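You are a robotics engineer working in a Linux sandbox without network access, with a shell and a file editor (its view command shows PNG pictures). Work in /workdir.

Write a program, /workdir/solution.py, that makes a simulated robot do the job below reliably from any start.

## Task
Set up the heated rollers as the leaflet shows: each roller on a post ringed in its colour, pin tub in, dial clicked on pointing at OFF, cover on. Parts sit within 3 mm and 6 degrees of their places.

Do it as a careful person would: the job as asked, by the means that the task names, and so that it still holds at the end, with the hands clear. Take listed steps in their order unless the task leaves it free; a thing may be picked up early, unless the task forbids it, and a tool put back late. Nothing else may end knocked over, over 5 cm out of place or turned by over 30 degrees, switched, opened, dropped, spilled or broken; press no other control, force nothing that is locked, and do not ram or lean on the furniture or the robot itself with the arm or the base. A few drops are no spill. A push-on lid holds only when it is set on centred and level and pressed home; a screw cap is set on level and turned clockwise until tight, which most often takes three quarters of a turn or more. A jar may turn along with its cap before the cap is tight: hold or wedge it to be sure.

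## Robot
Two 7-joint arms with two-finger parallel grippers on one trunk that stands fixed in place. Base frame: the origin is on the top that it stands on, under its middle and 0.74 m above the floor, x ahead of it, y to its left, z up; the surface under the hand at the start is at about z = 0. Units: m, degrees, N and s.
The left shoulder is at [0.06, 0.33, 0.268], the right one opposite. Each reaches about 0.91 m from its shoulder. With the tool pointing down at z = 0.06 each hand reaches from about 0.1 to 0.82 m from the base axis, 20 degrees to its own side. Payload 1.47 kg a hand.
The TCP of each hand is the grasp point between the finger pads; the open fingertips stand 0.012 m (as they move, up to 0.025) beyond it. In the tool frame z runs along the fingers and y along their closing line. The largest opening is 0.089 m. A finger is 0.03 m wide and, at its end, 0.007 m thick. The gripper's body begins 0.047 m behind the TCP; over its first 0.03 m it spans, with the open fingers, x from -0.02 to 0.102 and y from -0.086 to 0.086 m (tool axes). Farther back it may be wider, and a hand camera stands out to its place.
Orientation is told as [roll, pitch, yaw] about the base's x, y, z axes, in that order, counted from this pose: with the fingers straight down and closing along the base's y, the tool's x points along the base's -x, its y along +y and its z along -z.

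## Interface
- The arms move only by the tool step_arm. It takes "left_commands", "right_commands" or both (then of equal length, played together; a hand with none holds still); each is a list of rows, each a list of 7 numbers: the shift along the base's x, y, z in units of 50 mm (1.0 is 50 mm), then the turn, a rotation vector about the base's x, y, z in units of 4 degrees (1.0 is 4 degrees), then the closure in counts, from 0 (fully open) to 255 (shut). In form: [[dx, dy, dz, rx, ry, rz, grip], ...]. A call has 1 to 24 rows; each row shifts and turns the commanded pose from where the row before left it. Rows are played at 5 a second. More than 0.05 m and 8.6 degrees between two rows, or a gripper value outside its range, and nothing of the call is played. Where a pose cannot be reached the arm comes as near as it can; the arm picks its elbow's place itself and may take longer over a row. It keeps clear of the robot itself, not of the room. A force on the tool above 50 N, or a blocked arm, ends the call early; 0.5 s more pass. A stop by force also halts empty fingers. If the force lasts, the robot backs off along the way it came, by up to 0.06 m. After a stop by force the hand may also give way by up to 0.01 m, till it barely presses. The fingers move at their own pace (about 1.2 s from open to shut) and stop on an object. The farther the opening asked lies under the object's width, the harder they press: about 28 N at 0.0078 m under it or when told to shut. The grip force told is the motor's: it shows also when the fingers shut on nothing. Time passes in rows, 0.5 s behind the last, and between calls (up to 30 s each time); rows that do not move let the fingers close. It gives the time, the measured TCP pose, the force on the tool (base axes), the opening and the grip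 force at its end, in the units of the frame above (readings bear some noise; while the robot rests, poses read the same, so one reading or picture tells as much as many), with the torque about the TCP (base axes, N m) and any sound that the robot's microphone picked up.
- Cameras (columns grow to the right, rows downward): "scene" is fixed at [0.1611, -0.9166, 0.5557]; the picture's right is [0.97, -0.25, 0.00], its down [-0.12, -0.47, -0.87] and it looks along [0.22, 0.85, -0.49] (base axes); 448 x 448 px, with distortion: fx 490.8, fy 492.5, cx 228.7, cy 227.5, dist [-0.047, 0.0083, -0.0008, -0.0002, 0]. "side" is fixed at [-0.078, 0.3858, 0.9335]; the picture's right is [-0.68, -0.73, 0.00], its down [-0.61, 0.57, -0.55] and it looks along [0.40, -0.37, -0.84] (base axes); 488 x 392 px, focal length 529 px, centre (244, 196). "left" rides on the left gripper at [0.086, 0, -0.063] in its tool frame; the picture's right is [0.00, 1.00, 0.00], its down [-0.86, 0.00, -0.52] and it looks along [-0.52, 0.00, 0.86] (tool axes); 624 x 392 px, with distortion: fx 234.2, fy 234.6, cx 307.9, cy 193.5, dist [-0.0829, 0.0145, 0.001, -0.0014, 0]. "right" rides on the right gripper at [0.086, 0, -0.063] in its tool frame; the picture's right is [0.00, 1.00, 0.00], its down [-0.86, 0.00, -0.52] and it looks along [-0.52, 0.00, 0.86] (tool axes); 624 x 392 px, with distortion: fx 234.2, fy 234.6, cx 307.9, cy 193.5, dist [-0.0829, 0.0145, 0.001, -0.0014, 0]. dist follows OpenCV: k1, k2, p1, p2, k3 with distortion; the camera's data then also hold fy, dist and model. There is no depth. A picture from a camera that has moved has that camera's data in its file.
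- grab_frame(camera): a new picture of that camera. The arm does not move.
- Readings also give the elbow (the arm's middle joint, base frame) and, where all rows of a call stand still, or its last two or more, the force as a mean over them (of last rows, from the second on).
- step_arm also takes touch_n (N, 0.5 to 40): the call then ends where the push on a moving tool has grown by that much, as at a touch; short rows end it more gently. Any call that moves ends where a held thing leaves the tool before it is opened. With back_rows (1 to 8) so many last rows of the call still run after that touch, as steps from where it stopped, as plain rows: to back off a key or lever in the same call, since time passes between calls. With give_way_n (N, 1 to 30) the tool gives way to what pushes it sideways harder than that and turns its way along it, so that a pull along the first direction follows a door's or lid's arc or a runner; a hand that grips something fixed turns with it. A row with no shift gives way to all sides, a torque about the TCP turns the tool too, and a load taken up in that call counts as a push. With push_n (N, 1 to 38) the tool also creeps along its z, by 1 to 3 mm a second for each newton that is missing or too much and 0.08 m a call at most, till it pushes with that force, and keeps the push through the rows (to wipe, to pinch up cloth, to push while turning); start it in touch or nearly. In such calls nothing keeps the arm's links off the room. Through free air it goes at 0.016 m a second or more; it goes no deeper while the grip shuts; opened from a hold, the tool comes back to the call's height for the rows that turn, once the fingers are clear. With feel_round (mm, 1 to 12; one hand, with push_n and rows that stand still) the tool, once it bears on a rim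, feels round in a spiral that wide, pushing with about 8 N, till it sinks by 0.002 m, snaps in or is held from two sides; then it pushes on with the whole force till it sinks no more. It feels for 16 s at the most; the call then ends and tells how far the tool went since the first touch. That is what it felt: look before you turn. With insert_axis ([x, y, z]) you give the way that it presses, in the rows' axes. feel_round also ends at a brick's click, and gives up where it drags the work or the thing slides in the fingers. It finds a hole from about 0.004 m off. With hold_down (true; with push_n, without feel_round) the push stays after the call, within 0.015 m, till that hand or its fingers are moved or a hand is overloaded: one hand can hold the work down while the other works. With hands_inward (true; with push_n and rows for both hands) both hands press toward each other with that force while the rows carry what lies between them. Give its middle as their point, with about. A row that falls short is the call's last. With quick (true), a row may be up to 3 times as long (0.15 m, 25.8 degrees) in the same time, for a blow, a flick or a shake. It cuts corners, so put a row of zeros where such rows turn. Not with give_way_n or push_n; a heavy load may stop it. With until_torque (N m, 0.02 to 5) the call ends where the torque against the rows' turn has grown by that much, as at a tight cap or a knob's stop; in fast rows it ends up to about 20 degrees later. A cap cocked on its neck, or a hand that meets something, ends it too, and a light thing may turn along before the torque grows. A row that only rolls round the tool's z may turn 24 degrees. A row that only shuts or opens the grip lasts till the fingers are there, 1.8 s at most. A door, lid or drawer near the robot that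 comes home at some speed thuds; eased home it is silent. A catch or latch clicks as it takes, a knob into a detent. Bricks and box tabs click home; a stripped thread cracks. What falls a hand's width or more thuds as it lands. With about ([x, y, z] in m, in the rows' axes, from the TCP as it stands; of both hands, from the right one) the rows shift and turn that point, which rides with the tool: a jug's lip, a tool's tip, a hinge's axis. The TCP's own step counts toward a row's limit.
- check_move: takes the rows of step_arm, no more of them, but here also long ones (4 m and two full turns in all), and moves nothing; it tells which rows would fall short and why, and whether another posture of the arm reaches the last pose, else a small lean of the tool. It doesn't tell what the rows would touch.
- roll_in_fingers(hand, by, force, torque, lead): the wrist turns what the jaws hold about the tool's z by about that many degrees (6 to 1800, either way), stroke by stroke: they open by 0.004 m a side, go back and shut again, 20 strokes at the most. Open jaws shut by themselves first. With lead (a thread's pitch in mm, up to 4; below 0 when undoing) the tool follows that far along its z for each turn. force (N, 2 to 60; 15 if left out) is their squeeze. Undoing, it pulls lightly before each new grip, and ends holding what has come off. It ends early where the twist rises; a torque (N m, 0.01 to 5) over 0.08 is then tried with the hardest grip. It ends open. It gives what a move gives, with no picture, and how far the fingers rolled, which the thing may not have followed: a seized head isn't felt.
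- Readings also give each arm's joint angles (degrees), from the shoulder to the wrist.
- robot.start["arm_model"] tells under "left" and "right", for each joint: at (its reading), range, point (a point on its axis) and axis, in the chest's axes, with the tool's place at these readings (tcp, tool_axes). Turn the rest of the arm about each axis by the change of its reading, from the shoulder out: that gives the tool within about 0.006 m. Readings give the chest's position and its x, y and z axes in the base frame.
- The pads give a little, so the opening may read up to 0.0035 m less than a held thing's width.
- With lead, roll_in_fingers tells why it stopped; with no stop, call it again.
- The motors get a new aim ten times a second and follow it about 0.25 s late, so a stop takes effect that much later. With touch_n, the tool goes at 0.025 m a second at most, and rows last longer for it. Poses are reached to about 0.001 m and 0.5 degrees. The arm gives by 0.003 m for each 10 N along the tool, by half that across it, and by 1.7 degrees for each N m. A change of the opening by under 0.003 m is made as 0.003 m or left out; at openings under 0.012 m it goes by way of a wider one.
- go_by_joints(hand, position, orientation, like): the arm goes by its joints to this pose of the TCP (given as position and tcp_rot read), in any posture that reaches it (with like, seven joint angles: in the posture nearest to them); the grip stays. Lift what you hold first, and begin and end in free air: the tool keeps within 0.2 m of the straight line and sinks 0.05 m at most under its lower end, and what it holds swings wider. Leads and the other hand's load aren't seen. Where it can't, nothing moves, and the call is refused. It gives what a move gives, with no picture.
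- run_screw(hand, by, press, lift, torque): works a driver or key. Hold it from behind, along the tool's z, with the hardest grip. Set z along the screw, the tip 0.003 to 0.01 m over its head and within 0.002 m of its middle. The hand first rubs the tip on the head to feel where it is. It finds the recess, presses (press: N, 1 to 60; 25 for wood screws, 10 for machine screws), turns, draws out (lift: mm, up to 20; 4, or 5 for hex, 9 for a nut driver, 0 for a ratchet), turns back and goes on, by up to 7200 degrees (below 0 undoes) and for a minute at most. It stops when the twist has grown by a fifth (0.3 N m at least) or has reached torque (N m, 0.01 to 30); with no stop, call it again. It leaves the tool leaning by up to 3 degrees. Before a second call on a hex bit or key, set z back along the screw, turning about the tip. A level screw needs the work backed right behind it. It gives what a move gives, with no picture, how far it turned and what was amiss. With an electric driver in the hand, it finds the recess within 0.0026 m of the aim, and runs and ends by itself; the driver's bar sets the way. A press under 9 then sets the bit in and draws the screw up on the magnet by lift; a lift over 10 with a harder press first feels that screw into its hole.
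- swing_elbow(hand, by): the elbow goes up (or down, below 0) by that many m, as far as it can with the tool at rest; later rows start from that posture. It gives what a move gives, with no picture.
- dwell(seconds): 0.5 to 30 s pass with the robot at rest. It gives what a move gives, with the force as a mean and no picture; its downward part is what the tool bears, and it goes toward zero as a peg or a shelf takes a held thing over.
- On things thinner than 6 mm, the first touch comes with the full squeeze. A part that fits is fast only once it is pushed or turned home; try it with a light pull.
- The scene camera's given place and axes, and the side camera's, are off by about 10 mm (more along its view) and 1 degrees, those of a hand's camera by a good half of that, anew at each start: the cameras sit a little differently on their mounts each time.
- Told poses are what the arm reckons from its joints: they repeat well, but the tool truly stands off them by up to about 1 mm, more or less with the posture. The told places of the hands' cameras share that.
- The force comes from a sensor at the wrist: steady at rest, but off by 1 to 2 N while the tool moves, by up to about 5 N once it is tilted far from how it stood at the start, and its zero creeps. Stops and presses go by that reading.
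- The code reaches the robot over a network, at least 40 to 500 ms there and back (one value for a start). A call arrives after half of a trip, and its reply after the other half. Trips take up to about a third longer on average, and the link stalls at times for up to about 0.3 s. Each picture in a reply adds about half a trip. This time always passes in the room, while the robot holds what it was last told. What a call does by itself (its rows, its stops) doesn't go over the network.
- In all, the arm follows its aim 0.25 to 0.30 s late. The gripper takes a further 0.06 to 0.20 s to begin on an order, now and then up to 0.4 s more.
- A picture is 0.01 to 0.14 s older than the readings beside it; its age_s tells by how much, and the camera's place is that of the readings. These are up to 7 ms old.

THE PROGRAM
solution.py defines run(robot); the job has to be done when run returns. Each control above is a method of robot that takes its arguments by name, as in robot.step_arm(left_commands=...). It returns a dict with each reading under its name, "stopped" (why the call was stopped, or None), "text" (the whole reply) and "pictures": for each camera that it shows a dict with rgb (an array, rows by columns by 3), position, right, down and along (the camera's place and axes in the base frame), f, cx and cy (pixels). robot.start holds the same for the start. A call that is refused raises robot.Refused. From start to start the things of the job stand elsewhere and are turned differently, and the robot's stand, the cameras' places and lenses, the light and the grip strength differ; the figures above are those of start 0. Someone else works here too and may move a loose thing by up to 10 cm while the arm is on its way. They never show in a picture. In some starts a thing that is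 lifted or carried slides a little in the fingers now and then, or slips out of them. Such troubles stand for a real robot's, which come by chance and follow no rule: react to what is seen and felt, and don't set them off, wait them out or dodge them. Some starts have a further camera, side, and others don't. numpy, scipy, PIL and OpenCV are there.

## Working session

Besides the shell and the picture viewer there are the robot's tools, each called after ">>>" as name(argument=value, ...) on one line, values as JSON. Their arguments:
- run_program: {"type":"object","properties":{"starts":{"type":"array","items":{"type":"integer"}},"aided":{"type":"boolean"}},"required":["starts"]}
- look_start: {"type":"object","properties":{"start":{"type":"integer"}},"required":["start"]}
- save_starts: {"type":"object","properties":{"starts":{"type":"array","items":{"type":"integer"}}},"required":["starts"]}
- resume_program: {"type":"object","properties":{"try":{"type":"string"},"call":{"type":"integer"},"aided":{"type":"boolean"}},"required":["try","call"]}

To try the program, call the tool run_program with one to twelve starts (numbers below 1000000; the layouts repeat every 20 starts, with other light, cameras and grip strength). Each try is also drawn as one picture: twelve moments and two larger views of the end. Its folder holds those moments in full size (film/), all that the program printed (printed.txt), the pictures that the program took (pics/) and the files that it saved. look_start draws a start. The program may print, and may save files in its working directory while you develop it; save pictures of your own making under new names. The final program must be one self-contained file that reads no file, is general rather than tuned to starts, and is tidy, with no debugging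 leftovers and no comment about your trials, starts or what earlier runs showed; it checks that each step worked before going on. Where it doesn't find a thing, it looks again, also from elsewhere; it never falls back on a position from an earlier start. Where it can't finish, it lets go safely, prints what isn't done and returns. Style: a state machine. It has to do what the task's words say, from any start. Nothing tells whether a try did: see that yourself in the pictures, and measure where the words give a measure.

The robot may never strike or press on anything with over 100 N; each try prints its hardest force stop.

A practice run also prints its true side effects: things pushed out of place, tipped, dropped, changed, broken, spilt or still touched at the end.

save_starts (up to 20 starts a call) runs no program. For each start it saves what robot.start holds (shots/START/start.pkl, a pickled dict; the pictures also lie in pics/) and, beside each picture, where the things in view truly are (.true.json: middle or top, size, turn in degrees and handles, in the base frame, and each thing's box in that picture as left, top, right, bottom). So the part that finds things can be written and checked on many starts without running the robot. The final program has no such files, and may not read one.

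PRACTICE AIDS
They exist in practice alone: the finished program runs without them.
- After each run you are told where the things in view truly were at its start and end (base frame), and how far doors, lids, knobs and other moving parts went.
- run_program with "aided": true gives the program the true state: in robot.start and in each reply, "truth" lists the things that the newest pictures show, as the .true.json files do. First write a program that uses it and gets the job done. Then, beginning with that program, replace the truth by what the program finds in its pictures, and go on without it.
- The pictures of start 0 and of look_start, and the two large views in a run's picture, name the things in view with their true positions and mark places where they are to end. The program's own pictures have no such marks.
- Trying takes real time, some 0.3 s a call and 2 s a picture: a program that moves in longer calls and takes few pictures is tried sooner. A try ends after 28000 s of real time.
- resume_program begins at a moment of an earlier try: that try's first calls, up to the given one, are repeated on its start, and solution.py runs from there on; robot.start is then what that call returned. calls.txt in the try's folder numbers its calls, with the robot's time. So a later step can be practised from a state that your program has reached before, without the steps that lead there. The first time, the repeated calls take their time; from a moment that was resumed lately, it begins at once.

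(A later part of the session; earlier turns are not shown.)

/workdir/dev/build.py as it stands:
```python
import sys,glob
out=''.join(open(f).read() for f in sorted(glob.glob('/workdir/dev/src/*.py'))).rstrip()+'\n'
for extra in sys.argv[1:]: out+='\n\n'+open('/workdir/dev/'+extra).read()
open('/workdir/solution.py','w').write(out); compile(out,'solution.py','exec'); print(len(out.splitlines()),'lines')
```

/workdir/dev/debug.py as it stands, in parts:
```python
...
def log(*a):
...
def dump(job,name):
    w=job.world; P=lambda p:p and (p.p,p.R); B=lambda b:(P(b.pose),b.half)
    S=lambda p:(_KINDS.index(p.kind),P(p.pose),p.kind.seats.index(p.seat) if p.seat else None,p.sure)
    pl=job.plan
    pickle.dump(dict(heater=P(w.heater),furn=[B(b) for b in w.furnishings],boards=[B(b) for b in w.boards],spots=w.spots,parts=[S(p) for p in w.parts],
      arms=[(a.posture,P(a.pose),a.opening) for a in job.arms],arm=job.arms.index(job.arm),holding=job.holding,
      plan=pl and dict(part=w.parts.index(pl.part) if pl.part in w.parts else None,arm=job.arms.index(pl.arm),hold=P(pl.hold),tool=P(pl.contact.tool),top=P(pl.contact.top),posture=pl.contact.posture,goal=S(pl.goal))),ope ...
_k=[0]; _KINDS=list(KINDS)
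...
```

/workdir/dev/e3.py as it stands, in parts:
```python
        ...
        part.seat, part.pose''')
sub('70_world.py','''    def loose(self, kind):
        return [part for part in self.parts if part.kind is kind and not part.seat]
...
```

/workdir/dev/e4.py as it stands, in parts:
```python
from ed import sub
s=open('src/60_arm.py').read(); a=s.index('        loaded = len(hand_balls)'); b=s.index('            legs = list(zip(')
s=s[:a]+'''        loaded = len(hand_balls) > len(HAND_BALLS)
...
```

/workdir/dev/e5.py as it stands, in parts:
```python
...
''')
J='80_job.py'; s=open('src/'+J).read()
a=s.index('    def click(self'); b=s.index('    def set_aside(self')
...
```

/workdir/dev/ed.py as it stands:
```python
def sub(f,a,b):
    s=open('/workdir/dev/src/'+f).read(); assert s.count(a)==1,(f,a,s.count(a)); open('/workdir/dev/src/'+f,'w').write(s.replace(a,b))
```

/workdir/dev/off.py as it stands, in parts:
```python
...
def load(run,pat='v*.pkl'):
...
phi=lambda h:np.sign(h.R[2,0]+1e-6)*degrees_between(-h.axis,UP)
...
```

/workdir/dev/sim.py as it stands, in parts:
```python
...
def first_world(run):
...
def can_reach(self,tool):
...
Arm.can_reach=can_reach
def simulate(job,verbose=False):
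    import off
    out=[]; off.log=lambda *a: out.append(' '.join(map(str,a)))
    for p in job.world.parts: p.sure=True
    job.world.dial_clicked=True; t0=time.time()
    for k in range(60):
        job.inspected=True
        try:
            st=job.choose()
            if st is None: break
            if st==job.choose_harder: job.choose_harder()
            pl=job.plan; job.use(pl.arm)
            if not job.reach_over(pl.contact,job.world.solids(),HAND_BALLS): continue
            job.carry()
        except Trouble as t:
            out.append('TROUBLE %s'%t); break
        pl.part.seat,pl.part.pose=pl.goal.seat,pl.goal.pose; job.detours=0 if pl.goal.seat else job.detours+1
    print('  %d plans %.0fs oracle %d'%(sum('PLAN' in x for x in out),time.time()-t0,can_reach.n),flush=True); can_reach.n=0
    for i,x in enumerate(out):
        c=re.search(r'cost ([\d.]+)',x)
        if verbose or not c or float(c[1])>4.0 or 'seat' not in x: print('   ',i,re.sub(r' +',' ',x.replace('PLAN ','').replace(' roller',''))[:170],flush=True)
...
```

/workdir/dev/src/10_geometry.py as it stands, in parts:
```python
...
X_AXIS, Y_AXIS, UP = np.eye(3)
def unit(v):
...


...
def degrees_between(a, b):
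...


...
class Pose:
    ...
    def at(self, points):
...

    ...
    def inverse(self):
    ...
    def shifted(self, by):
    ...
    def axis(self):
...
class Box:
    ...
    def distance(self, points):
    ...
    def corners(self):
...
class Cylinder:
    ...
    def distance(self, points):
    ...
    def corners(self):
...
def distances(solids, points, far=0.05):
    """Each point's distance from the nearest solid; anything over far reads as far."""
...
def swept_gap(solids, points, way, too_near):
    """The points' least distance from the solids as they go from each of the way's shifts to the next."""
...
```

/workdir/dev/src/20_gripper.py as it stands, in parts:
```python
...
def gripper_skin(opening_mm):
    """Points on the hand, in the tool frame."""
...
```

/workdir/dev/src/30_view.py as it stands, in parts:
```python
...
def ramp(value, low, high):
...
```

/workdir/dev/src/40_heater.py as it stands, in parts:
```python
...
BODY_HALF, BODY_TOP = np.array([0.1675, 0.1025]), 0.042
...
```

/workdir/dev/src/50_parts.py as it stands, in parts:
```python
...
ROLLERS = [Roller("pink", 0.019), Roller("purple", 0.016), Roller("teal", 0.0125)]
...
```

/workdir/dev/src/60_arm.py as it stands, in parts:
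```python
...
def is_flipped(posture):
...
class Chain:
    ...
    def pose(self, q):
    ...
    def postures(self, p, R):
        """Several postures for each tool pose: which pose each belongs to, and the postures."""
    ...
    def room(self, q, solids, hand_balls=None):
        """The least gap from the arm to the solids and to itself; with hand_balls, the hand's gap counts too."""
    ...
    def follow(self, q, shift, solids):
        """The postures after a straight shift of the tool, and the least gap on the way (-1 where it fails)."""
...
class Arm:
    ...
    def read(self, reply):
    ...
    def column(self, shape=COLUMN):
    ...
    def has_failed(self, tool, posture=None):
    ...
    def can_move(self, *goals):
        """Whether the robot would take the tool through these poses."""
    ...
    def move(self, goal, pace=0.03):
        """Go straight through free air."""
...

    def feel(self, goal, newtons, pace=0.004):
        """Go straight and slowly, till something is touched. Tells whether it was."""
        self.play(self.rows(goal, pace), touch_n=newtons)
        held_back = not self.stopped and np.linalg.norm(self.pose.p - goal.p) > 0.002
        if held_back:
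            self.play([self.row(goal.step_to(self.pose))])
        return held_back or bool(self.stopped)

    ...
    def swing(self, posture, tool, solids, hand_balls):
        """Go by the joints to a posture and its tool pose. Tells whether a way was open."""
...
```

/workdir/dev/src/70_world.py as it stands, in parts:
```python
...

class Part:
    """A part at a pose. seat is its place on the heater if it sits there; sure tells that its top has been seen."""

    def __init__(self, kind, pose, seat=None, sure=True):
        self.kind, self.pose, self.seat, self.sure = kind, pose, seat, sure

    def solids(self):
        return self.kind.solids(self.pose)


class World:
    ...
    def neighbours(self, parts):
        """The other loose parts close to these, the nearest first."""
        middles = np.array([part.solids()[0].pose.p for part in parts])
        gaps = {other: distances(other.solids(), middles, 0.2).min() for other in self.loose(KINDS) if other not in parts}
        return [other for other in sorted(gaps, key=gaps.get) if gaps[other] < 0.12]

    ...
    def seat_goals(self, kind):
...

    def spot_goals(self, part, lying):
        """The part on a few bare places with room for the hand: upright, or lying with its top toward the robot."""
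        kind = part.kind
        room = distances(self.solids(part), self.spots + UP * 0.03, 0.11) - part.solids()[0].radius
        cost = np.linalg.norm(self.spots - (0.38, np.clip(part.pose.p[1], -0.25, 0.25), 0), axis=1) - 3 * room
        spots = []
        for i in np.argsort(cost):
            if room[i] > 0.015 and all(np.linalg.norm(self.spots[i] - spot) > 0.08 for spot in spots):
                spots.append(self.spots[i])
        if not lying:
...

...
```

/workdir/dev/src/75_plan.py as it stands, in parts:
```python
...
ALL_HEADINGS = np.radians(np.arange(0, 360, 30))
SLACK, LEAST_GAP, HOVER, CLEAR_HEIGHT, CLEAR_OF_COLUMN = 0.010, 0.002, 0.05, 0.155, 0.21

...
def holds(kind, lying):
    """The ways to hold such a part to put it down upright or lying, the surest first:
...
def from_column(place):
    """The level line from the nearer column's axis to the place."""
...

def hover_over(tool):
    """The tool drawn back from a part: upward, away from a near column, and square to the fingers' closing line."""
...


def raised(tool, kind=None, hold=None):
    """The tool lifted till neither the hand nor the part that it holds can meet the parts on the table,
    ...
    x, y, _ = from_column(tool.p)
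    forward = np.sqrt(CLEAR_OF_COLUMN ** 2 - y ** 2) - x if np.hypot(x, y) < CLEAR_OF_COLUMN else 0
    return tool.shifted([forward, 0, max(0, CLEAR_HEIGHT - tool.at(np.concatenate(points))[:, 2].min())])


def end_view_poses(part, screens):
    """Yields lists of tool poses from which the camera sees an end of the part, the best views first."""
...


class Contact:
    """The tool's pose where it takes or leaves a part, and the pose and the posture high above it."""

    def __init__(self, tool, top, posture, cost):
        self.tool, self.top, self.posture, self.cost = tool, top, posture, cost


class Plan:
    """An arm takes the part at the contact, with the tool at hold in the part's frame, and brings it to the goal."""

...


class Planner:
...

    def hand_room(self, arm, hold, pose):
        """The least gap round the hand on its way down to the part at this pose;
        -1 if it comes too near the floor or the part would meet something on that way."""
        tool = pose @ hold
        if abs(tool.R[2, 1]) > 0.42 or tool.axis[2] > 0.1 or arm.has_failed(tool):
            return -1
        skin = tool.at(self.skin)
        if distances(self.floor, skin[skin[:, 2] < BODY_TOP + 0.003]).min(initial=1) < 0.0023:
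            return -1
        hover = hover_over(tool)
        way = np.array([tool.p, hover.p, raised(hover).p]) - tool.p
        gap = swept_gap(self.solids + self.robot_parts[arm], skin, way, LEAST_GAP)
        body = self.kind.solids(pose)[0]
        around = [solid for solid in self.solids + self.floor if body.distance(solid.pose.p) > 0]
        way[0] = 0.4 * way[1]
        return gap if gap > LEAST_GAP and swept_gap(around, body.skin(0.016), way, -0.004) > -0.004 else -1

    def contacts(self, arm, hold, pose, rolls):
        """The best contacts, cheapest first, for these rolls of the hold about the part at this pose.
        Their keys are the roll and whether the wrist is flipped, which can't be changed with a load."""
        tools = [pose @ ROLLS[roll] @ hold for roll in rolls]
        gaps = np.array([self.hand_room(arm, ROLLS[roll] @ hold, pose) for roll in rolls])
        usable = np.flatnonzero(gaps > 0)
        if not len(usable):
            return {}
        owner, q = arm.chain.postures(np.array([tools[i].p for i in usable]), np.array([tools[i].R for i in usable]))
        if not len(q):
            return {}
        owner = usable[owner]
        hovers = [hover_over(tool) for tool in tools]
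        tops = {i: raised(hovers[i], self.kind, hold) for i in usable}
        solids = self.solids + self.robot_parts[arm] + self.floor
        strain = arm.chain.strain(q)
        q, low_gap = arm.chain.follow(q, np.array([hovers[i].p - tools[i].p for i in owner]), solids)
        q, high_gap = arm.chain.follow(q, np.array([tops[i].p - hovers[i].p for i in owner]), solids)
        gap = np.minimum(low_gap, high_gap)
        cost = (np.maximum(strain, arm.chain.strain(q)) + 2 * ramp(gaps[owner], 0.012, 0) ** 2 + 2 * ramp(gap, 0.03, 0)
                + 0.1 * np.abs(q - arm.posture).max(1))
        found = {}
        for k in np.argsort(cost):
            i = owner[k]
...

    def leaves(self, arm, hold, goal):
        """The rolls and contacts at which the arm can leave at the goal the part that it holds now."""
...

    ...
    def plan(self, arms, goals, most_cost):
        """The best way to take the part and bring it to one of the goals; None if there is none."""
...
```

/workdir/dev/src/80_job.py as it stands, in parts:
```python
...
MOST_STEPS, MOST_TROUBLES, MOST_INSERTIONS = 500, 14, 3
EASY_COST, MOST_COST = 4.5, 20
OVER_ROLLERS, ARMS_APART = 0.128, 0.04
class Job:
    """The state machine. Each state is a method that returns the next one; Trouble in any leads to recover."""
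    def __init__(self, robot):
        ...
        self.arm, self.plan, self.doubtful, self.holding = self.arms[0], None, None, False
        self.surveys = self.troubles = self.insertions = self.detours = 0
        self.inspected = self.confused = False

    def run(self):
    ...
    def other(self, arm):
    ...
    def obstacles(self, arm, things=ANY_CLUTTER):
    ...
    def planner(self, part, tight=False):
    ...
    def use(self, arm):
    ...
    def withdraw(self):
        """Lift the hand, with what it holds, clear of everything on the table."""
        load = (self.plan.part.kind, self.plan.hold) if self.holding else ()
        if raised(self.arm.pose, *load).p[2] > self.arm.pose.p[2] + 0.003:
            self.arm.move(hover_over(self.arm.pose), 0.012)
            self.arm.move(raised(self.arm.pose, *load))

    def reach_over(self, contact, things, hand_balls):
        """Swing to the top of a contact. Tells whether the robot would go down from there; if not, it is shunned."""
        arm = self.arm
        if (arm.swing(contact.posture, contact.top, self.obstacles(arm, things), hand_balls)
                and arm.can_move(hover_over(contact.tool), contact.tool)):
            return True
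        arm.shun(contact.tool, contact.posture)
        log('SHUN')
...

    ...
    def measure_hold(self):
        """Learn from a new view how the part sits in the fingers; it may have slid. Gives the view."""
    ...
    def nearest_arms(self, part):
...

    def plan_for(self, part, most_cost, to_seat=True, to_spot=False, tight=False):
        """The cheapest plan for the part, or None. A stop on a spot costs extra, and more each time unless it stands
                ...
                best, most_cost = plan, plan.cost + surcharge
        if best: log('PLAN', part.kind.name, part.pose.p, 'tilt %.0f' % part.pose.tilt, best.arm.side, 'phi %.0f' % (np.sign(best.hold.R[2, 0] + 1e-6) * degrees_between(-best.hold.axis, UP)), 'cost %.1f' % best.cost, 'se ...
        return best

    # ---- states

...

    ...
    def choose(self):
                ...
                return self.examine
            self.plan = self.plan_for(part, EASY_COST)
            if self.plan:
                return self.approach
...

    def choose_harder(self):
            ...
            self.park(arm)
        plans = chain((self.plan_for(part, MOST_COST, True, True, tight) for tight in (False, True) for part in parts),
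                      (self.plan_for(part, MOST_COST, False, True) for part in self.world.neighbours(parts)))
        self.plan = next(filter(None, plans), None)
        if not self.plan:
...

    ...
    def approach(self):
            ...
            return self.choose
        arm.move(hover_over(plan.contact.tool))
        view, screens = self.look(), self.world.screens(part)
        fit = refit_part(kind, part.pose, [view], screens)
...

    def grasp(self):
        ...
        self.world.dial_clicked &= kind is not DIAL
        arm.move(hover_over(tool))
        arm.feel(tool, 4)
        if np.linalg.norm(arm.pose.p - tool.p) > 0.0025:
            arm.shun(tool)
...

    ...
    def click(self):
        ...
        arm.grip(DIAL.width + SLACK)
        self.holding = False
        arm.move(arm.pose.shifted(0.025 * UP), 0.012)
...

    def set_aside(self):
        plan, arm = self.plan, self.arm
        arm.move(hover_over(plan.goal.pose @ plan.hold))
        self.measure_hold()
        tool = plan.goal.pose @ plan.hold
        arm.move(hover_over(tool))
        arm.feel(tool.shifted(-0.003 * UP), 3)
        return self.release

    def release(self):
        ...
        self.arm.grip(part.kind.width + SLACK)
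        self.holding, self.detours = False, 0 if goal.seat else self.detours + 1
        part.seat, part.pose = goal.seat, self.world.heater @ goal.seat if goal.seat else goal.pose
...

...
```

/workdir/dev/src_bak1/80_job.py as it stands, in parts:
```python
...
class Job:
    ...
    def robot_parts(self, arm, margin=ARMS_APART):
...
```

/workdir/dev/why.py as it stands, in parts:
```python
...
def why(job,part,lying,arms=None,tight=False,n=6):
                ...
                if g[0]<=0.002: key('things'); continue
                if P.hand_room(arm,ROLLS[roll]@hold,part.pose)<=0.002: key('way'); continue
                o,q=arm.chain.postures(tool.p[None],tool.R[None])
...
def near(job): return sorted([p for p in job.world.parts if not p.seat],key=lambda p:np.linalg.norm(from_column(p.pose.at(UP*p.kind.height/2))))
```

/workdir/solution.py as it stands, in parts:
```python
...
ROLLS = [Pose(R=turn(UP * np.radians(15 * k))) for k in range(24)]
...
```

```bash
cd /workdir/dev && cat > t39.py <<'E'
from why import *
from sim import first_world, can_reach
job=first_world('020_start102')
p=near(job)[0]; k=p.kind; arm=job.arms[1]
job.world.parts=[p]
for tight in (False,True):
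  P=job.planner(p,tight)
  for hc,hold in holds(k,True):
    for roll in k.grips:
        tool=p.pose@ROLLS[roll]@hold
        if abs(tool.R[2,1])>0.42 or tool.axis[2]>0.1: continue
        skin=tool.at(P.skin)
        if distances(P.floor,skin[skin[:,2]<BODY_TOP+0.003]).min(initial=1)<0.0023: continue
        g=[distances(x,skin,0.03).min() for x in (P.solids,P.robot_parts[arm])]
        if min(g)<=0.0: continue
        o,q=arm.chain.postures(tool.p[None],tool.R[None])
        ups=[swept_gap(x,skin,np.array([[0,0,0],[0,0,0.1]]),-0.02) for x in (P.solids,P.robot_parts[arm])]
        r=arm.chain.room(q,P.solids+P.robot_parts[arm]+P.floor) if len(q) else []
        f=arm.chain.follow(q,np.tile([0,0,0.09],(len(q),1)),P.solids+P.robot_parts[arm]+P.floor)[1] if len(q) else []
        print(tight,round(phi(hold)),'hz %.3f'%hold.p[2],roll,tool.p,'gaps',np.round(g,4),'up',np.round(ups,4),can_reach(arm,tool),len(q),np.max(r,initial=-1).round(3),np.max(f,initial=-1).round(3), np.degrees(q[np.argmax(f)]).round() if len(q) else '')
E
OMP_NUM_THREADS=1 python t39.py; grep -h "PLAN pink.*0.38" /workdir/runs/*start2/log.txt /workdir/runs/*start102/log.txt | cut -c1-200
```

```text
False 90 hz 0.044 0 [0.1797 0.3984 0.033 ] gaps [0.005  0.0046] up [0.005  0.0046] False 4 0.018 0.018 [-111.  -29.   60.  172. -131.  -34. -117.]
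False 90 hz 0.044 0 [0.1797 0.3984 0.0275] gaps [0.0015 0.0025] up [0.0015 0.0025] False 4 0.018 0.018 [ -66.   -8.   30.  166. -169.  -22.  -64.]
False -90 hz 0.044 12 [0.1788 0.3987 0.033 ] gaps [0.0054 0.0038] up [0.0054 0.0038] False 4 0.017 0.017 [-112.  -29.   60.  172. -130.  -34.   62.]
False -90 hz 0.044 12 [0.1788 0.3987 0.0275] gaps [0.0025 0.0025] up [0.0025 0.0025] False 4 0.017 0.017 [ -66.   -8.   30.  166. -169.  -22.  115.]
False 90 hz 0.044 0 [0.1797 0.3984 0.0375] gaps [0.0078 0.0046] up [0.0078 0.0046] False 4 0.018 0.018 [-112.  -32.   60.  172. -129.  -37. -119.]
False -90 hz 0.044 12 [0.1797 0.3984 0.0375] gaps [0.0078 0.0046] up [0.0078 0.0046] False 4 0.018 0.018 [-112.  -32.   60.  172. -129.  -37.   61.]
False 75 hz 0.041 1 [0.1835 0.4031 0.0401] gaps [0.0066 0.0082] up [0.0066 0.0082] True 5 0.049 0.049 [-101.    5.   30.  161. -155.  -32. -110.]
False -105 hz 0.046 11 [0.1759 0.3936 0.0401] gaps [0.0043 0.0047] up [0.0043 0.0047] False 5 0.034 0.034 [  46.    3.  -30.  164.  153.  -32. -155.]
False -75 hz 0.041 13 [0.1835 0.4031 0.0401] gaps [0.0066 0.0082] up [0.0066 0.0082] True 5 0.049 0.049 [-101.    5.   30.  161. -155.  -32.   70.]
True 90 hz 0.044 0 [0.1797 0.3984 0.033 ] gaps [0.005  0.0167] up [0.005  0.0087] False 4 0.018 0.018 [-111.  -29.   60.  172. -131.  -34. -117.]
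True 90 hz 0.044 0 [0.1797 0.3984 0.0275] gaps [0.0015 0.0167] up [0.0015 0.0087] False 4 0.018 0.018 [ -66.   -8.   30.  166. -169.  -22.  -64.]
True -90 hz 0.044 12 [0.1788 0.3987 0.033 ] gaps [0.0054 0.0159] up [0.0054 0.0079] False 4 0.017 0.017 [-112.  -29.   60.  172. -130.  -34.   62.]
True -90 hz 0.044 12 [0.1788 0.3987 0.0275] gaps [0.0025 0.0159] up [0.0025 0.0079] False 4 0.017 0.017 [ -66.   -8.   30.  166. -169.  -22.  115.]
True 90 hz 0.044 0 [0.1797 0.3984 0.0375] gaps [0.0078 0.0167] up [0.0078 0.0087] False 4 0.018 0.018 [-112.  -32.   60.  172. -129.  -37. -119.]
True -90 hz 0.044 12 [0.1797 0.3984 0.0375] gaps [0.0078 0.0167] up [0.0078 0.0087] False 4 0.018 0.018 [-112.  -32.   60.  172. -129.  -37.   61.]
True 75 hz 0.041 1 [0.1835 0.4031 0.0401] gaps [0.0066 0.0236] up [0.0066 0.0156] True 5 0.049 0.049 [-101.    5.   30.  161. -155.  -32. -110.]
True -105 hz 0.046 11 [0.1759 0.3936 0.0401] gaps [0.0043 0.0146] up [0.0043 0.0066] False 5 0.034 0.034 [  46.    3.  -30.  164.  153.  -32. -155.]
True -75 hz 0.041 13 [0.1835 0.4031 0.0401] gaps [0.0066 0.0236] up [0.0066 0.0156] True 5 0.049 0.049 [-101.    5.   30.  161. -155.  -32.   70.]
True 60 hz 0.045 1 [0.1802 0.4046 0.0415] gaps [0.0057 0.0072] up [ 0.0057 -0.0008] False 3 0.039 0.039 [-124.   15.   30.  162. -151.  -33. -136.]
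True -60 hz 0.045 13 [0.1802 0.4046 0.0415] gaps [0.0057 0.0072] up [ 0.0057 -0.0008] False 4 0.039 0.039 [-124.   15.   30.  162. -151.  -33.   44.]
[196] PLAN pink roller [0.2208 0.3858 0.019 ] tilt 90 left phi 75 cost 7.7 [0.54 0.21 0.  ]
[223] PLAN pink roller [0.2208 0.3858 0.019 ] tilt 90 left phi -75 cost 8.1 [0.574 0.21  0.019]
[253] PLAN pink roller [0.2208 0.3858 0.019 ] tilt 90 left phi 90 cost 8.6 [0.574 0.21  0.019]
[373] PLAN pink roller [0.2202 0.386  0.0212] tilt 92 left phi -105 cost 8.1 [0.574 0.21  0.019]
[521] PLAN pink roller [0.2211 0.3855 0.019 ] tilt 90 left phi 105 cost 8.7 [0.574 0.21  0.019]
[501] PLAN pink roller [0.2198 0.3859 0.019 ] tilt 90 left phi 90 cost 9.0 (array([0.424, 0.24 , 0.027]), 90)  [ -66.  -25.   35.  143. -164.  -59.  -59.]
```

```bash
cd /workdir/dev && cp -r src src_bak5 && python - <<'E'
from ed import sub
s=open('src/75_plan.py').read()
a=s.index('def hover_over(tool):'); b=s.index('def end_view_poses')
s=s[:a]+'''def hover_over(tool, steep=False):
    """The tool drawn back from a part: straight up if steep, else square to the fingers' closing line
    and away from a near column."""
    away, across = from_column(tool.p), tool.R[:, 1]
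    back = UP + 0.7 * unit(away) * ramp(np.linalg.norm(away), 0.16, 0.10)
    return tool.shifted(HOVER * (UP if steep else unit(back - across * (across @ back))))


def way_up(tool, steep=False, kind=None, hold=None):
    """Three tool poses that lead from a part to where neither the hand nor the part that it holds can meet
    the parts on the table. Near a column they lead forward too; if steep, only once above the bins."""
    hover = hover_over(tool, steep)
    bend = hover.shifted(UP * max(0, OVER_BINS - hover.p[2]) * steep)
    points = [gripper_skin(50)] + [solid.corners() for solid in (kind.solids(hold.inverse()) if kind else [])]
    x, y, _ = from_column(bend.p)
    forward = np.sqrt(CLEAR_OF_COLUMN ** 2 - y ** 2) - x if np.hypot(x, y) < CLEAR_OF_COLUMN else 0
    return hover, bend, bend.shifted([forward, 0, max(0, CLEAR_HEIGHT - bend.at(np.concatenate(points))[:, 2].min())])


'''+s[b:]
a=s.index('class Contact:'); b=s.index('class Plan:')
s=s[:a]+'''class Contact:
    """The tool's pose where it takes or leaves a part, its way up from there, and the posture at that way's top."""

    def __init__(self, tool, steep, way, posture, cost):
        self.tool, self.steep, self.way, self.posture, self.cost = tool, steep, way, posture, cost


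'''+s[b:]
a=s.index('    def hand_room('); b=s.index('    def leaves(')
s=s[:a]+'''    def hand_room(self, arm, hold, pose):
        """The least gap round the hand on its way down to the part at this pose, and whether that way is steep.
        The gap is -1 if the hand comes too near anything or the part would meet something on that way."""
        tool = pose @ hold
        if abs(tool.R[2, 1]) > 0.42 or tool.axis[2] > 0.1 or arm.has_failed(tool):
            return -1, False
        skin = tool.at(self.skin)
        if distances(self.floor, skin[skin[:, 2] < BODY_TOP + 0.003]).min(initial=1) < 0.0023:
            return -1, False
        body = self.kind.solids(pose)[0]
        around = [solid for solid in self.solids + self.floor if body.distance(solid.pose.p) > 0]
        for steep in (False, True) if is_near_column(tool) else (False,):
            way = np.array([stop.p for stop in (tool, *way_up(tool, steep))]) - tool.p
            gap = swept_gap(self.solids + self.robot_parts[arm], skin, way, LEAST_GAP)
            way[0] = 0.4 * way[1]
            if gap > LEAST_GAP and swept_gap(around, body.skin(0.016), way, -0.004) > -0.004:
                return gap, steep
        return -1, False

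    def contacts(self, arm, hold, pose, rolls):
        """The best contacts, cheapest first, for these rolls of the hold about the part at this pose.
        Their keys are the roll and whether the wrist is flipped, which can't be changed with a load."""
        tools = [pose @ ROLLS[roll] @ hold for roll in rolls]
        gaps, steeps = map(np.array, zip(*(self.hand_room(arm, ROLLS[roll] @ hold, pose) for roll in rolls)))
        usable = np.flatnonzero(gaps > 0)
        if not len(usable):
            return {}
        owner, q = arm.chain.postures(np.array([tools[i].p for i in usable]), np.array([tools[i].R for i in usable]))
        if not len(q):
            return {}
        owner = usable[owner]
        ways = {i: way_up(tools[i], steeps[i], self.kind, hold) for i in usable}
        solids = self.solids + self.robot_parts[arm] + self.floor
        strain, gap = arm.chain.strain(q), np.inf
        for shift in np.diff([[stop.p for stop in (tools[i], *ways[i])] for i in owner], axis=1).transpose(1, 0, 2):
            if shift.any():
                q, gap_now = arm.chain.follow(q, shift, solids)
                gap = np.minimum(gap, gap_now)
        cost = (np.maximum(strain, arm.chain.strain(q)) + 2 * ramp(gaps[owner], 0.012, 0) ** 2 + 2 * ramp(gap, 0.03, 0)
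                + 0.1 * np.abs(q - arm.posture).max(1))
        found = {}
        for k in np.argsort(cost):
            i = owner[k]
            if gap[k] > 0.005 and not arm.has_failed(tools[i], q[k]):
                found.setdefault((rolls[i], is_flipped(q[k])), Contact(tools[i], steeps[i], ways[i], q[k], cost[k]))
        return {key: contact for key, contact in found.items()
                if not (self.tight and is_near_column(contact.tool)) or arm.can_reach(contact.tool)}

'''+s[b:]
s=s.replace("SLACK, LEAST_GAP, HOVER, CLEAR_HEIGHT, CLEAR_OF_COLUMN = 0.010, 0.002, 0.05, 0.155, 0.21","SLACK, LEAST_GAP, CLEAR_OF_COLUMN = 0.010, 0.002, 0.21\nHOVER, OVER_BINS, CLEAR_HEIGHT = 0.05, 0.135, 0.155")
s=s.replace('''def hover_over(tool, steep''','''def is_near_column(tool):
    return np.linalg.norm(from_column(tool.p)) < CLEAR_OF_COLUMN


def hover_over(tool, steep''')
s=s.replace("if np.hypot(x, y) < CLEAR_OF_COLUMN else 0","if is_near_column(bend) else 0")
open('src/75_plan.py','w').write(s)
sub('80_job.py','''        load = (self.plan.part.kind, self.plan.hold) if self.holding else ()
        if raised(self.arm.pose, *load).p[2] > self.arm.pose.p[2] + 0.003:
            self.arm.move(hover_over(self.arm.pose), 0.012)
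            self.arm.move(raised(self.arm.pose, *load))
''','''        load = (self.plan.part.kind, self.plan.hold) if self.holding else ()
        hover, bend, top = way_up(self.arm.pose, self.steep, *load)
        if top.p[2] > self.arm.pose.p[2] + HOVER + 0.003 or self.arm.pose.p[2] < CLEAR_HEIGHT:
            self.arm.move(hover, 0.012)
            self.arm.move_through(bend, top)
''')
sub('80_job.py','''        if (arm.swing(contact.posture, contact.top, self.obstacles(arm, things), hand_balls)
                and arm.can_move(hover_over(contact.tool), contact.tool)):
            return True
''','''        hover, bend, top = contact.way
        if arm.swing(contact.posture, top, self.obstacles(arm, things), hand_balls) and arm.can_move(bend, hover, contact.tool):
            self.steep = contact.steep
            return True
''')
sub('80_job.py','''        self.inspected = self.confused = False
''','''        self.inspected = self.confused = self.steep = False
''')
sub('80_job.py','''        arm.move(hover_over(plan.contact.tool))
''','''        arm.move_through(*plan.contact.way[::-1])
''')
sub('80_job.py','''        arm.move(hover_over(tool))
        arm.feel(tool, 4)
''','''        arm.move(hover_over(tool, self.steep))
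        arm.feel(tool, 4)
''')
sub('80_job.py','''        arm.move(hover_over(plan.goal.pose @ plan.hold))
        self.measure_hold()
        tool = plan.goal.pose @ plan.hold
        arm.move(hover_over(tool))
''','''        arm.move_through(*way_up(plan.goal.pose @ plan.hold, self.steep)[1::-1])
        self.measure_hold()
        tool = plan.goal.pose @ plan.hold
        arm.move(hover_over(tool, self.steep))
''')
sub('60_arm.py','''    def feel(self, goal''','''    def move_through(self, *stops):
        for stop in stops:
            if np.linalg.norm(stop.p - self.pose.p) > 0.002:
                self.move(stop)

    def feel(self, goal''')
s=open('debug.py').read().replace("top=P(pl.contact.top)","top=P(pl.contact.way[-1])"); open('debug.py','w').write(s)
E
grep -n "raised(\|Contact(" src/7*.py src/8*.py off.py; grep -n "def restore" -A28 off.py
```

```text
src/75_plan.py:159:                found.setdefault((rolls[i], is_flipped(q[k])), Contact(tools[i], steeps[i], ways[i], q[k], cost[k]))
off.py:110:    if pl and pl['part'] is not None: job.plan=Plan(w.parts[pl['part']],job.arms[pl['arm']],P(pl['hold']),Contact(P(pl['tool']),P(pl['top']),pl['posture'],0),S(pl['goal']),0)
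104:def restore(run,n):
105-    d=pickle.load(open(f'/workdir/runs/{run}/s{int(n):03d}.pkl','rb')); job=Job(Fake(int(run.split('start')[1]))); w=job.world
106-    P=lambda p:p and Pose(*p); B=lambda b:Box(P(b[0]),-b[1],b[1]); S=lambda s:Part(KINDS[s[0]],P(s[1]),None if s[2] is None else KINDS[s[0]].seats[s[2]],s[3])
107-    w.heater,w.furnishings,w.boards,w.spots,w.parts=P(d['heater']),[B(b) for b in d['furn']],[B(b) for b in d['boards']],d['spots'],[S(s) for s in d['parts']]
108-    for a,(q,p,o) in zip(job.arms,d['arms']): a.posture,a.pose,a.opening=q,P(p),o
109-    job.arm,job.holding=job.arms[d['arm']],d['holding']; pl=d['plan']
110-    if pl and pl['part'] is not None: job.plan=Plan(w.parts[pl['part']],job.arms[pl['arm']],P(pl['hold']),Contact(P(pl['tool']),P(pl['top']),pl['posture'],0),S(pl['goal']),0)
111-    return job
112-phi=lambda h:np.sign(h.R[2,0]+1e-6)*degrees_between(-h.axis,UP)
113-def survey_views(run,last=18):
114-    V=loadw(run,1,last)
115-    for v in V: v.camera.correction=[x for x in V if x.side==v.side][-1].d['correction']; v.camera.calibrated=True
116-    return V
```

```bash
cd /workdir/dev && python - <<'E'
from ed import sub
sub('75_plan.py','''def way_up(tool, steep=False, kind=None, hold=None):
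    """Three tool poses that lead from a part to where neither the hand nor the part that it holds can meet
    the parts on the table. Near a column they lead forward too; if steep, only once above the bins."""
    hover = hover_over(tool, steep)
    bend = hover.shifted(UP * max(0, OVER_BINS - hover.p[2]) * steep)
    points = [gripper_skin(50)] + [solid.corners() for solid in (kind.solids(hold.inverse()) if kind else [])]
''','''def lift_needed(tool, kind=None, hold=None):
    """How far the tool has to rise till neither the hand nor the part that it holds can meet the parts on the table."""
    points = [gripper_skin(50)] + [solid.corners() for solid in (kind.solids(hold.inverse()) if kind else [])]
    return max(0, CLEAR_HEIGHT - tool.at(np.concatenate(points))[:, 2].min())


def way_up(tool, steep, *load):
    """Three tool poses that lead from a part to free air. Near a column they lead forward too;
    if steep, only once above the bins."""
    hover = hover_over(tool, steep)
    bend = hover.shifted(UP * max(0, OVER_BINS - hover.p[2]) * steep)
''')
sub('75_plan.py','''max(0, CLEAR_HEIGHT - bend.at(np.concatenate(points))[:, 2].min())])''','''lift_needed(bend, *load)])''')
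sub('75_plan.py','def hover_over(tool, steep=False):','def hover_over(tool, steep):')
sub('80_job.py','''        hover, bend, top = way_up(self.arm.pose, self.steep, *load)
        if top.p[2] > self.arm.pose.p[2] + HOVER + 0.003 or self.arm.pose.p[2] < CLEAR_HEIGHT:
''','''        if lift_needed(self.arm.pose, *load) > 0.003:
            hover, bend, top = way_up(self.arm.pose, self.steep, *load)
''')
s=open('off.py').read().replace("Contact(P(pl['tool']),P(pl['top']),pl['posture'],0)","Contact(P(pl['tool']),False,[P(pl['top'])]*3,pl['posture'],0)"); open('off.py','w').write(s)
s=open('why.py').read().replace("part.pose)<=0.002: key('way')","part.pose)[0]<=0.002: key('way')"); open('why.py','w').write(s)
sub('80_job.py',"'TIGHT' * tight,","'TIGHT' * tight, 'STEEP' * bool(best.contact.steep),")
E
export OMP_NUM_THREADS=1; (python sim.py 020_start102 020_start116 015_start3 015_start4 > o1.txt &  python sim.py 020_start107 018_start10 018_start15 015_start1 012_start0 > o2.txt; wait); cat o1.txt o2.txt
```

```text
020_start102
  16 plans 85s oracle 0
    8 teal [0.3191 0.381 0.0065] tilt 11 right phi -30 cost 4.4 seat [ 69. 48. -1. 55. 8. 59. 157.]
    9 pink [0.2211 0.3848 0.0189] tilt 90 left phi -105 cost 10.0 (array([0.424, 0.24 , 0.027]), 90) STEEP [ 79. -26. -60. 143. 144. -74. -153.]
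    10 pink [0.424 0.24 0.027] tilt 90 right phi 75 cost 4.8 seat [ 65. 31. 2. 83. -17. 61. -106.]
    11 purple [0.219 0.1459 0.0159] tilt 90 right phi 90 cost 1.3 (array([0.424, 0.18 , 0.024]), 90) [ 39. 7. 38. 117. -6. 57. -103.]
    12 purple [0.424 0.18 0.024] tilt 90 left phi 60 cost 4.7 seat [ 39. -42. -7. 168. -39. 34. -119.]
    14 dial [ 0.2584 -0.42 0.008 ] tilt 0 right phi 15 cost 7.0 seat [ -57. -25. 9. 149. -157. -53. 96.]
020_start116
  14 plans 91s oracle 49
    12 dial [ 0.1736 -0.4052 0.008 ] tilt 0 right phi 15 cost 8.5 seat [ 25. -8. -29. 137. 166. -64. -26.]
015_start3
  17 plans 235s oracle 0
    9 pink [0.2114 0.25 0.019 ] tilt 90 left phi 105 cost 3.5 (array([0.424, 0.18 , 0.027]), 90) [ 35. -33. -2. 151. -6. 83. -146.]
    11 teal [0.3198 0.0504 0.008 ] tilt 0 left phi 0 cost 0.3 (array([0.39 , 0.09 , 0.008]), 0) [ 47. -17. -0. 134. 0. 62. -57.]
    12 teal [0.39 0.09 0.008] tilt 0 left phi 0 cost 0.3 (array([0.39 , 0.09 , 0.008]), 0) [ 36. -11. 0. 130. -0. 62. -69.]
    13 teal [0.39 0.09 0.008] tilt 0 right phi -60 cost 5.8 seat [ 29. 14. -1. 116. 65. 73. 54.]
015_start4
  15 plans 41s oracle 0
    10 pink [0.2226 0.286 0.019 ] tilt 90 left phi -120 cost 4.2 (array([0.424, 0.24 , 0.027]), 90) [ 8. -23. -1. 146. 5. 87. 10.]
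020_start107
  14 plans 88s oracle 89
    12 dial [ 0.2605 -0.364 0.008 ] tilt 0 right phi 15 cost 5.6 seat [ 38. -50. -39. 154. -25. 86. -160.]
018_start10
  16 plans 53s oracle 0
    2 pink [0.4092 0.3096 0.019 ] tilt 90 left phi 60 cost 4.3 seat [ 0. 17. -0. 101. 3. 92. 5.]
    10 purple [0.1686 0.0879 0.0159] tilt 90 left phi 90 cost 1.3 (array([0.394, 0.15 , 0.024]), 90) [ 68. -41. -0. 159. -0. 62. -108.]
    13 dial [ 0.2134 -0.4921 0.008 ] tilt 0 right phi 0 cost 4.3 (array([ 0.57, -0.42, 0. ]), 0) [ -5. -63. -36. 163. -32. 78. 161.]
018_start15
  15 plans 30s oracle 0
    10 purple [0.4193 0.1066 0.016 ] tilt 90 left phi 75 cost 2.1 (array([0.424, 0.18 , 0.024]), 90) [ 35. 7. 1. 114. -6. 73. -21.]
    11 purple [0.424 0.18 0.024] tilt 90 right phi 60 cost 4.5 seat [ 63. 18. 5. 106. -39. 51. -88.]
015_start1
  14 plans 20s oracle 0
    12 dial [ 0.2649 -0.4465 0.008 ] tilt 0 right phi 0 cost 4.3 seat [ 12. -60. -37. 161. -32. 75. -160.]
012_start0
  14 plans 42s oracle 0
    8 purple [0.4604 0.1735 0.0119] tilt 50 left phi -45 cost 4.4 seat [ 24. 8. 1. 109. -8. 74. -142.]
    12 dial [ 0.2714 -0.435 0.0079] tilt 0 right phi 0 cost 5.6 seat [ 15. -59. -37. 161. -32. 75. -163.]
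```

```bash
cd /workdir/dev && cat > t40.py <<'E'
from why import *
from sim import first_world, can_reach
job=first_world(sys.argv[1])
w=job.world
print(w.heater.p,np.degrees(np.arctan2(w.heater.R[1,0],w.heater.R[0,0])))
for f in job.world.furnishings: print(f.pose.p,f.half)
for q in job.world.parts: print(q.kind.name,q.pose.p,round(q.pose.tilt))
w.parts=[Part(k,w.heater@s,s) for k in ROLLERS for s in k.seats]
for p in w.parts:
    P=job.planner(p); out=[]
    for arm in job.arms:
        for hc,hold in holds(p.kind,False)[:1]:
            c=P.contacts(arm,hold,p.pose,p.kind.grips)
            out.append((arm.side,len(c),min([round(float(x.cost),1) for x in c.values()],default=None)))
    print(p.kind.name,p.pose.p,out)
E
OMP_NUM_THREADS=1 python t40.py 015_start3; OMP_NUM_THREADS=1 python t40.py 020_start102
```

```text
[ 0.2629 -0.1539  0.    ] -3.396803645817306
[ 0.5929 -0.1743  0.1275] [0.1485 0.21   0.01  ]
[ 0.6511 -0.1744  0.0601] [0.065 0.21  0.06 ]
[0.3644 0.4239 0.0452] [0.145 0.115 0.045]
[0.3644 0.4239 0.0802] [0.115 0.085 0.08 ]
[ 0.3637 -0.7201  0.025 ] [0.15  0.08  0.025]
[ 0.3637 -0.7201  0.045 ] [0.12  0.05  0.045]
pink roller [0.2114 0.25   0.019 ] 90
pink roller [0.4218 0.2504 0.008 ] 0
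pink roller [0.3616 0.1443 0.0079] 0
purple roller [0.2608 0.0713 0.008 ] 0
purple roller [0.2579 0.1842 0.008 ] 0
purple roller [0.3866 0.0514 0.0079] 0
purple roller [0.4218 0.1847 0.0079] 0
teal roller [0.3198 0.0504 0.008 ] 0
teal roller [0.3298 0.2611 0.0079] 0
teal roller [0.3478 0.2084 0.0079] 0
teal roller [0.4116 0.1376 0.0079] 0
pin tub [ 0.2426 -0.4556  0.008 ] 0
dial [ 0.2668 -0.5578  0.008 ] 0
cover [ 0.3985 -0.4995  0.008 ] 0
pink roller [ 0.1539 -0.0913  0.05  ] [('right', 24, 1.0), ('left', 23, 1.2)]
pink roller [ 0.2238 -0.0955  0.05  ] [('right', 24, 0.6), ('left', 46, 0.4)]
pink roller [ 0.2937 -0.0996  0.05  ] [('right', 24, 0.5), ('left', 47, 0.4)]
purple roller [ 0.1365 -0.1484  0.05  ] [('right', 48, 2.8), ('left', 3, 2.1)]
purple roller [ 0.1924 -0.1517  0.05  ] [('right', 48, 1.7), ('left', 19, 0.4)]
purple roller [ 0.2483 -0.155   0.05  ] [('right', 24, 0.9), ('left', 48, 0.4)]
purple roller [ 0.3042 -0.1584  0.05  ] [('right', 24, 0.5), ('left', 24, 0.4)]
teal roller [ 0.1332 -0.2043  0.05  ] [('right', 0, None), ('left', 0, None)]
teal roller [ 0.1891 -0.2076  0.05  ] [('right', 0, None), ('left', 0, None)]
teal roller [ 0.245  -0.2109  0.05  ] [('right', 48, 1.9), ('left', 20, 0.5)]
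teal roller [ 0.3009 -0.2143  0.05  ] [('right', 24, 0.8), ('left', 24, 0.5)]
[ 0.2823 -0.0641  0.    ] 166.9454891288118
[ 0.6047 -0.1176  0.1275] [0.1485 0.21   0.01  ]
[ 0.6629 -0.1179  0.0601] [0.065 0.21  0.06 ]
[0.3654 0.5225 0.0452] [0.147 0.117 0.045]
[0.3654 0.5225 0.0802] [0.117 0.087 0.08 ]
[ 0.3647 -0.6237  0.025 ] [0.152 0.082 0.025]
[ 0.3647 -0.6237  0.045 ] [0.122 0.052 0.045]
pink roller [0.4225 0.3487 0.008 ] 0
pink roller [0.3583 0.1898 0.008 ] 0
pink roller [0.2211 0.3848 0.0189] 90
purple roller [0.2945 0.3278 0.0079] 0
purple roller [0.219  0.1459 0.0159] 90
purple roller [0.4375 0.2818 0.008 ] 0
purple roller [0.4225 0.1506 0.008 ] 0
teal roller [0.3254 0.2608 0.008 ] 0
teal roller [0.4225 0.2168 0.008 ] 0
teal roller [0.3713 0.1368 0.008 ] 0
teal roller [0.3191 0.381  0.0065] 11
pin tub [ 0.2335 -0.28    0.008 ] 0
dial [ 0.2584 -0.42    0.008 ] 0
cover [ 0.3927 -0.3957  0.008 ] 0
pink roller [ 0.3793 -0.1441  0.05  ] [('right', 48, 0.5), ('left', 24, 0.4)]
pink roller [ 0.3111 -0.1282  0.05  ] [('right', 24, 0.5), ('left', 48, 0.4)]
pink roller [ 0.2429 -0.1124  0.05  ] [('right', 24, 0.6), ('left', 47, 0.4)]
purple roller [ 0.406  -0.0907  0.05  ] [('right', 47, 0.5), ('left', 24, 0.4)]
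purple roller [ 0.3514 -0.0781  0.05  ] [('right', 48, 0.5), ('left', 48, 0.4)]
purple roller [ 0.2969 -0.0654  0.05  ] [('right', 48, 0.5), ('left', 47, 0.4)]
purple roller [ 0.2423 -0.0528  0.05  ] [('right', 24, 0.5), ('left', 46, 0.4)]
teal roller [ 0.4186 -0.0362  0.05  ] [('right', 46, 0.6), ('left', 48, 0.5)]
teal roller [ 0.3641 -0.0235  0.05  ] [('right', 47, 0.6), ('left', 46, 0.5)]
teal roller [ 0.3095 -0.0109  0.05  ] [('right', 47, 0.6), ('left', 46, 0.5)]
teal roller [0.255  0.0018 0.05  ] [('right', 46, 0.6), ('left', 48, 0.5)]
```

```bash
cd /workdir/dev && python - <<'E'
from ed import sub
s=open('src/80_job.py').read()
a=s.index('    def plan_for('); b=s.index('    # ---- states')
s=s[:a]+'''    def plan_to(self, part, goals, most_cost, tight=False):
        return self.planner(part, tight).plan(self.nearest_arms(part), goals, most_cost)

    def plan_via_spots(self, part, most_cost, stops, tight=False):
        """The first move of the cheapest way to a seat with at most so many stops on spots; None if there is none.
        Its cost is that of the whole way."""
        world, start = self.world, part.pose
        best = self.plan_to(part, world.seat_goals(part.kind), most_cost, tight)
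        for lying in (False, True)[:min(stops, 1 + (start.tilt > 45))]:
            left = (best.cost if best else most_cost) - STOP_COST
            first = self.plan_to(part, world.spot_goals(part, lying), left, tight)
            if first:
                part.pose = first.goal.pose
                rest = self.plan_via_spots(part, left - first.cost, int(lying))
                part.pose = start
                if rest:
                    best, first.cost = first, first.cost + STOP_COST + rest.cost
        return best

'''+s[b:]
open('src/80_job.py','w').write(s)
sub('80_job.py','''            self.plan = self.plan_for(part, EASY_COST)
''','''            self.plan = self.plan_to(part, self.world.seat_goals(part.kind), EASY_COST)
''')
sub('80_job.py','''        plans = chain((self.plan_for(part, MOST_COST, True, True, tight) for tight in (False, True) for part in parts),
                      (self.plan_for(part, MOST_COST, False, True) for part in self.world.neighbours(parts)))
''','''        plans = chain((self.plan_via_spots(part, MOST_COST, 2, tight) for tight in (False, True) for part in parts),
                      (self.plan_to(part, self.world.spot_goals(part, part.pose.tilt > 45, parts), MOST_COST)
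                       for part in self.world.neighbours(parts)))
''')
sub('80_job.py','EASY_COST, MOST_COST = 4.5, 20','EASY_COST, STOP_COST, MOST_COST = 4.5, 2, 25')
sub('80_job.py','self.surveys = self.troubles = self.insertions = self.detours = 0','self.surveys = self.troubles = self.insertions = 0')
sub('80_job.py','self.holding, self.detours = False, 0 if goal.seat else self.detours + 1','self.holding = False')
sub('70_world.py','''    def spot_goals(self, part, lying):
        """The part on a few bare places with room for the hand: upright, or lying with its top toward the robot."""
        kind = part.kind
        room = distances(self.solids(part), self.spots + UP * 0.03, 0.11) - part.solids()[0].radius
''','''    def spot_goals(self, part, lying, far_from=()):
        """The part on a few bare places with room for the hand: upright, or lying with its top toward the robot."""
        kind = part.kind
        room = distances(self.solids(part), self.spots + UP * 0.03, 0.11) - part.solids()[0].radius
        room *= distances([other.solids()[0] for other in far_from], self.spots, 1) > NEIGHBOURLY + kind.height / 2
''')
sub('70_world.py','if gaps[other] < 0.12]','if gaps[other] < NEIGHBOURLY]')
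sub('70_world.py','''class Part:''','''NEIGHBOURLY = 0.12


class Part:''')
s=open('debug.py').read()
s+='''
def log_plan(best):
    part=best.part
    log('PLAN', part.kind.name, part.pose.p, 'tilt %.0f' % part.pose.tilt, best.arm.side, 'phi %.0f' % (np.sign(best.hold.R[2, 0] + 1e-6) * degrees_between(-best.hold.axis, UP)), 'cost %.1f' % best.cost, 'seat' if best.goal.seat else (best.goal.pose.p, round(best.goal.pose.tilt)), 'STEEP' * bool(best.contact.steep), np.degrees(best.contact.posture).round())
_approach=Job.approach
def approach(self):
    log_plan(self.plan); return _approach(self)
Job.approach=approach
'''
open('debug.py','w').write(s)
s=open('sim.py').read()
s=s.replace("pl=job.plan; job.use(pl.arm)","pl=job.plan; log_plan(pl); job.use(pl.arm)").replace("; job.detours=0 if pl.goal.seat else job.detours+1","")
s=s.replace("def simulate(",'''def log_plan(best):
    import off
    part=best.part
    off.log('PLAN', part.kind.name, part.pose.p, 'tilt %.0f' % part.pose.tilt, best.arm.side, 'phi %.0f' % (np.sign(best.hold.R[2, 0] + 1e-6) * degrees_between(-best.hold.axis, UP)), 'cost %.1f' % best.cost, 'seat' if best.goal.seat else (best.goal.pose.p, round(best.goal.pose.tilt)), 'STEEP' * bool(best.contact.steep), np.degrees(best.contact.posture).round())
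def simulate(''')
open('sim.py','w').write(s)
E
export OMP_NUM_THREADS=1; (python sim.py 020_start102 020_start111 015_start3  > o1.txt &  python sim.py 020_start105 020_start118 018_start10 018_start15 015_start4 012_start0 > o2.txt; wait); cat o1.txt o2.txt
```

```text
020_start102
  15 plans 81s oracle 0
    8 teal [0.3191 0.381 0.0065] tilt 11 right phi -30 cost 4.4 seat [ 69. 48. -1. 55. 8. 59. 157.]
    9 pink [0.2211 0.3848 0.0189] tilt 90 left phi -105 cost 16.9 (array([0.424, 0.24 , 0.027]), 90) STEEP [ 79. -26. -60. 143. 144. -74. -153.]
    10 pink [0.424 0.24 0.027] tilt 90 right phi 75 cost 4.8 seat [ 65. 31. 2. 83. -17. 61. -106.]
    11 purple [0.219 0.1459 0.0159] tilt 90 left phi -45 cost 6.1 seat [147. -57. -31. 167. -54. 106. 144.]
    13 dial [ 0.2584 -0.42 0.008 ] tilt 0 right phi 15 cost 6.9 seat [ -57. -25. 9. 149. -157. -53. 96.]
020_start111
  15 plans 41s oracle 0
    9 purple [0.2181 0.2898 0.016 ] tilt 90 left phi -120 cost 9.2 (array([0.424, 0.24 , 0.024]), 90) [ 9. -22. -1. 145. 3. 87. 5.]
    10 purple [0.424 0.24 0.024] tilt 90 right phi 60 cost 4.2 seat [ 67. 29. 4. 90. -37. 56. -90.]
    11 teal [0.3545 0.1236 0.0125] tilt 90 right phi -75 cost 5.3 seat [ 58. 1. -7. 127. 13. 40. -45.]
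    13 dial [ 0.2544 -0.3668 0.0079] tilt 0 right phi 15 cost 6.8 seat [ -46. -24. 10. 149. -157. -55. 85.]
015_start3
  15 plans 147s oracle 0
    9 pink [0.2114 0.25 0.019 ] tilt 90 left phi 105 cost 9.3 (array([0.424, 0.18 , 0.027]), 90) [ 35. -33. -2. 151. -6. 83. -146.]
    11 teal [0.3198 0.0504 0.008 ] tilt 0 right phi -60 cost 5.7 seat [ 30. 20. -0. 105. 48. 95. 45.]
020_start105
  15 plans 63s oracle 0
    9 pink [0.2217 0.3191 0.019 ] tilt 90 left phi -105 cost 15.4 (array([0.424, 0.24 , 0.027]), 90) [ 28. -5. -5. 135. 165. -67. -165.]
    10 pink [0.424 0.24 0.027] tilt 90 right phi 60 cost 4.1 seat [ 66. 30. 4. 89. -37. 56. -91.]
    11 purple [0.4568 0.1159 0.0159] tilt 90 right phi -75 cost 7.1 seat [ 41. 47. -0. 53. 10. 91. -140.]
020_start118
  15 plans 80s oracle 0
    9 purple [0.2191 0.2865 0.016 ] tilt 90 left phi -120 cost 12.0 (array([0.424, 0.3 , 0.024]), 90) [ 8. -23. -2. 146. 5. 87. 10.]
    10 purple [0.424 0.3 0.024] tilt 90 left phi 60 cost 7.0 seat [ -27. -32. 22. 151. -152. -31. -26.]
    11 teal [0.3069 0.2222 0.0125] tilt 90 left phi -90 cost 5.4 seat [ 34. -31. -0. 153. 0. 58. 127.]
018_start10
  15 plans 56s oracle 0
    2 pink [0.4092 0.3096 0.019 ] tilt 90 left phi 60 cost 4.3 seat [ 0. 17. -0. 101. 3. 92. 5.]
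    10 purple [0.1686 0.0879 0.0159] tilt 90 left phi 90 cost 7.1 (array([0.394, 0.15 , 0.024]), 90) [ 68. -41. -0. 159. -0. 62. -108.]
    13 dial [ 0.2134 -0.4921 0.008 ] tilt 0 right phi 15 cost 6.8 seat [-107. -28. 29. 150. -147. -58. 77.]
018_start15
  15 plans 41s oracle 0
    10 purple [0.4193 0.1066 0.016 ] tilt 90 left phi 75 cost 8.4 (array([0.39 , 0.18 , 0.008]), 0) [ 30. 19. -1. 97. 5. 85. -33.]
015_start4
  15 plans 51s oracle 0
    10 pink [0.2226 0.286 0.019 ] tilt 90 left phi -120 cost 10.1 (array([0.424, 0.24 , 0.027]), 90) [ 8. -23. -1. 146. 5. 87. 10.]
012_start0
  14 plans 45s oracle 0
    8 purple [0.4604 0.1735 0.0119] tilt 50 left phi -45 cost 4.4 seat [ 24. 8. 1. 109. -8. 74. -142.]
    12 dial [ 0.2714 -0.435 0.0079] tilt 0 right phi 0 cost 5.6 seat [ 15. -59. -37. 161. -32. 75. -163.]
```

```bash
cd /workdir/dev && python build.py debug.py && python -c "import ast;ast.parse(open('/workdir/solution.py').read())"
```

```text
2305 lines
```

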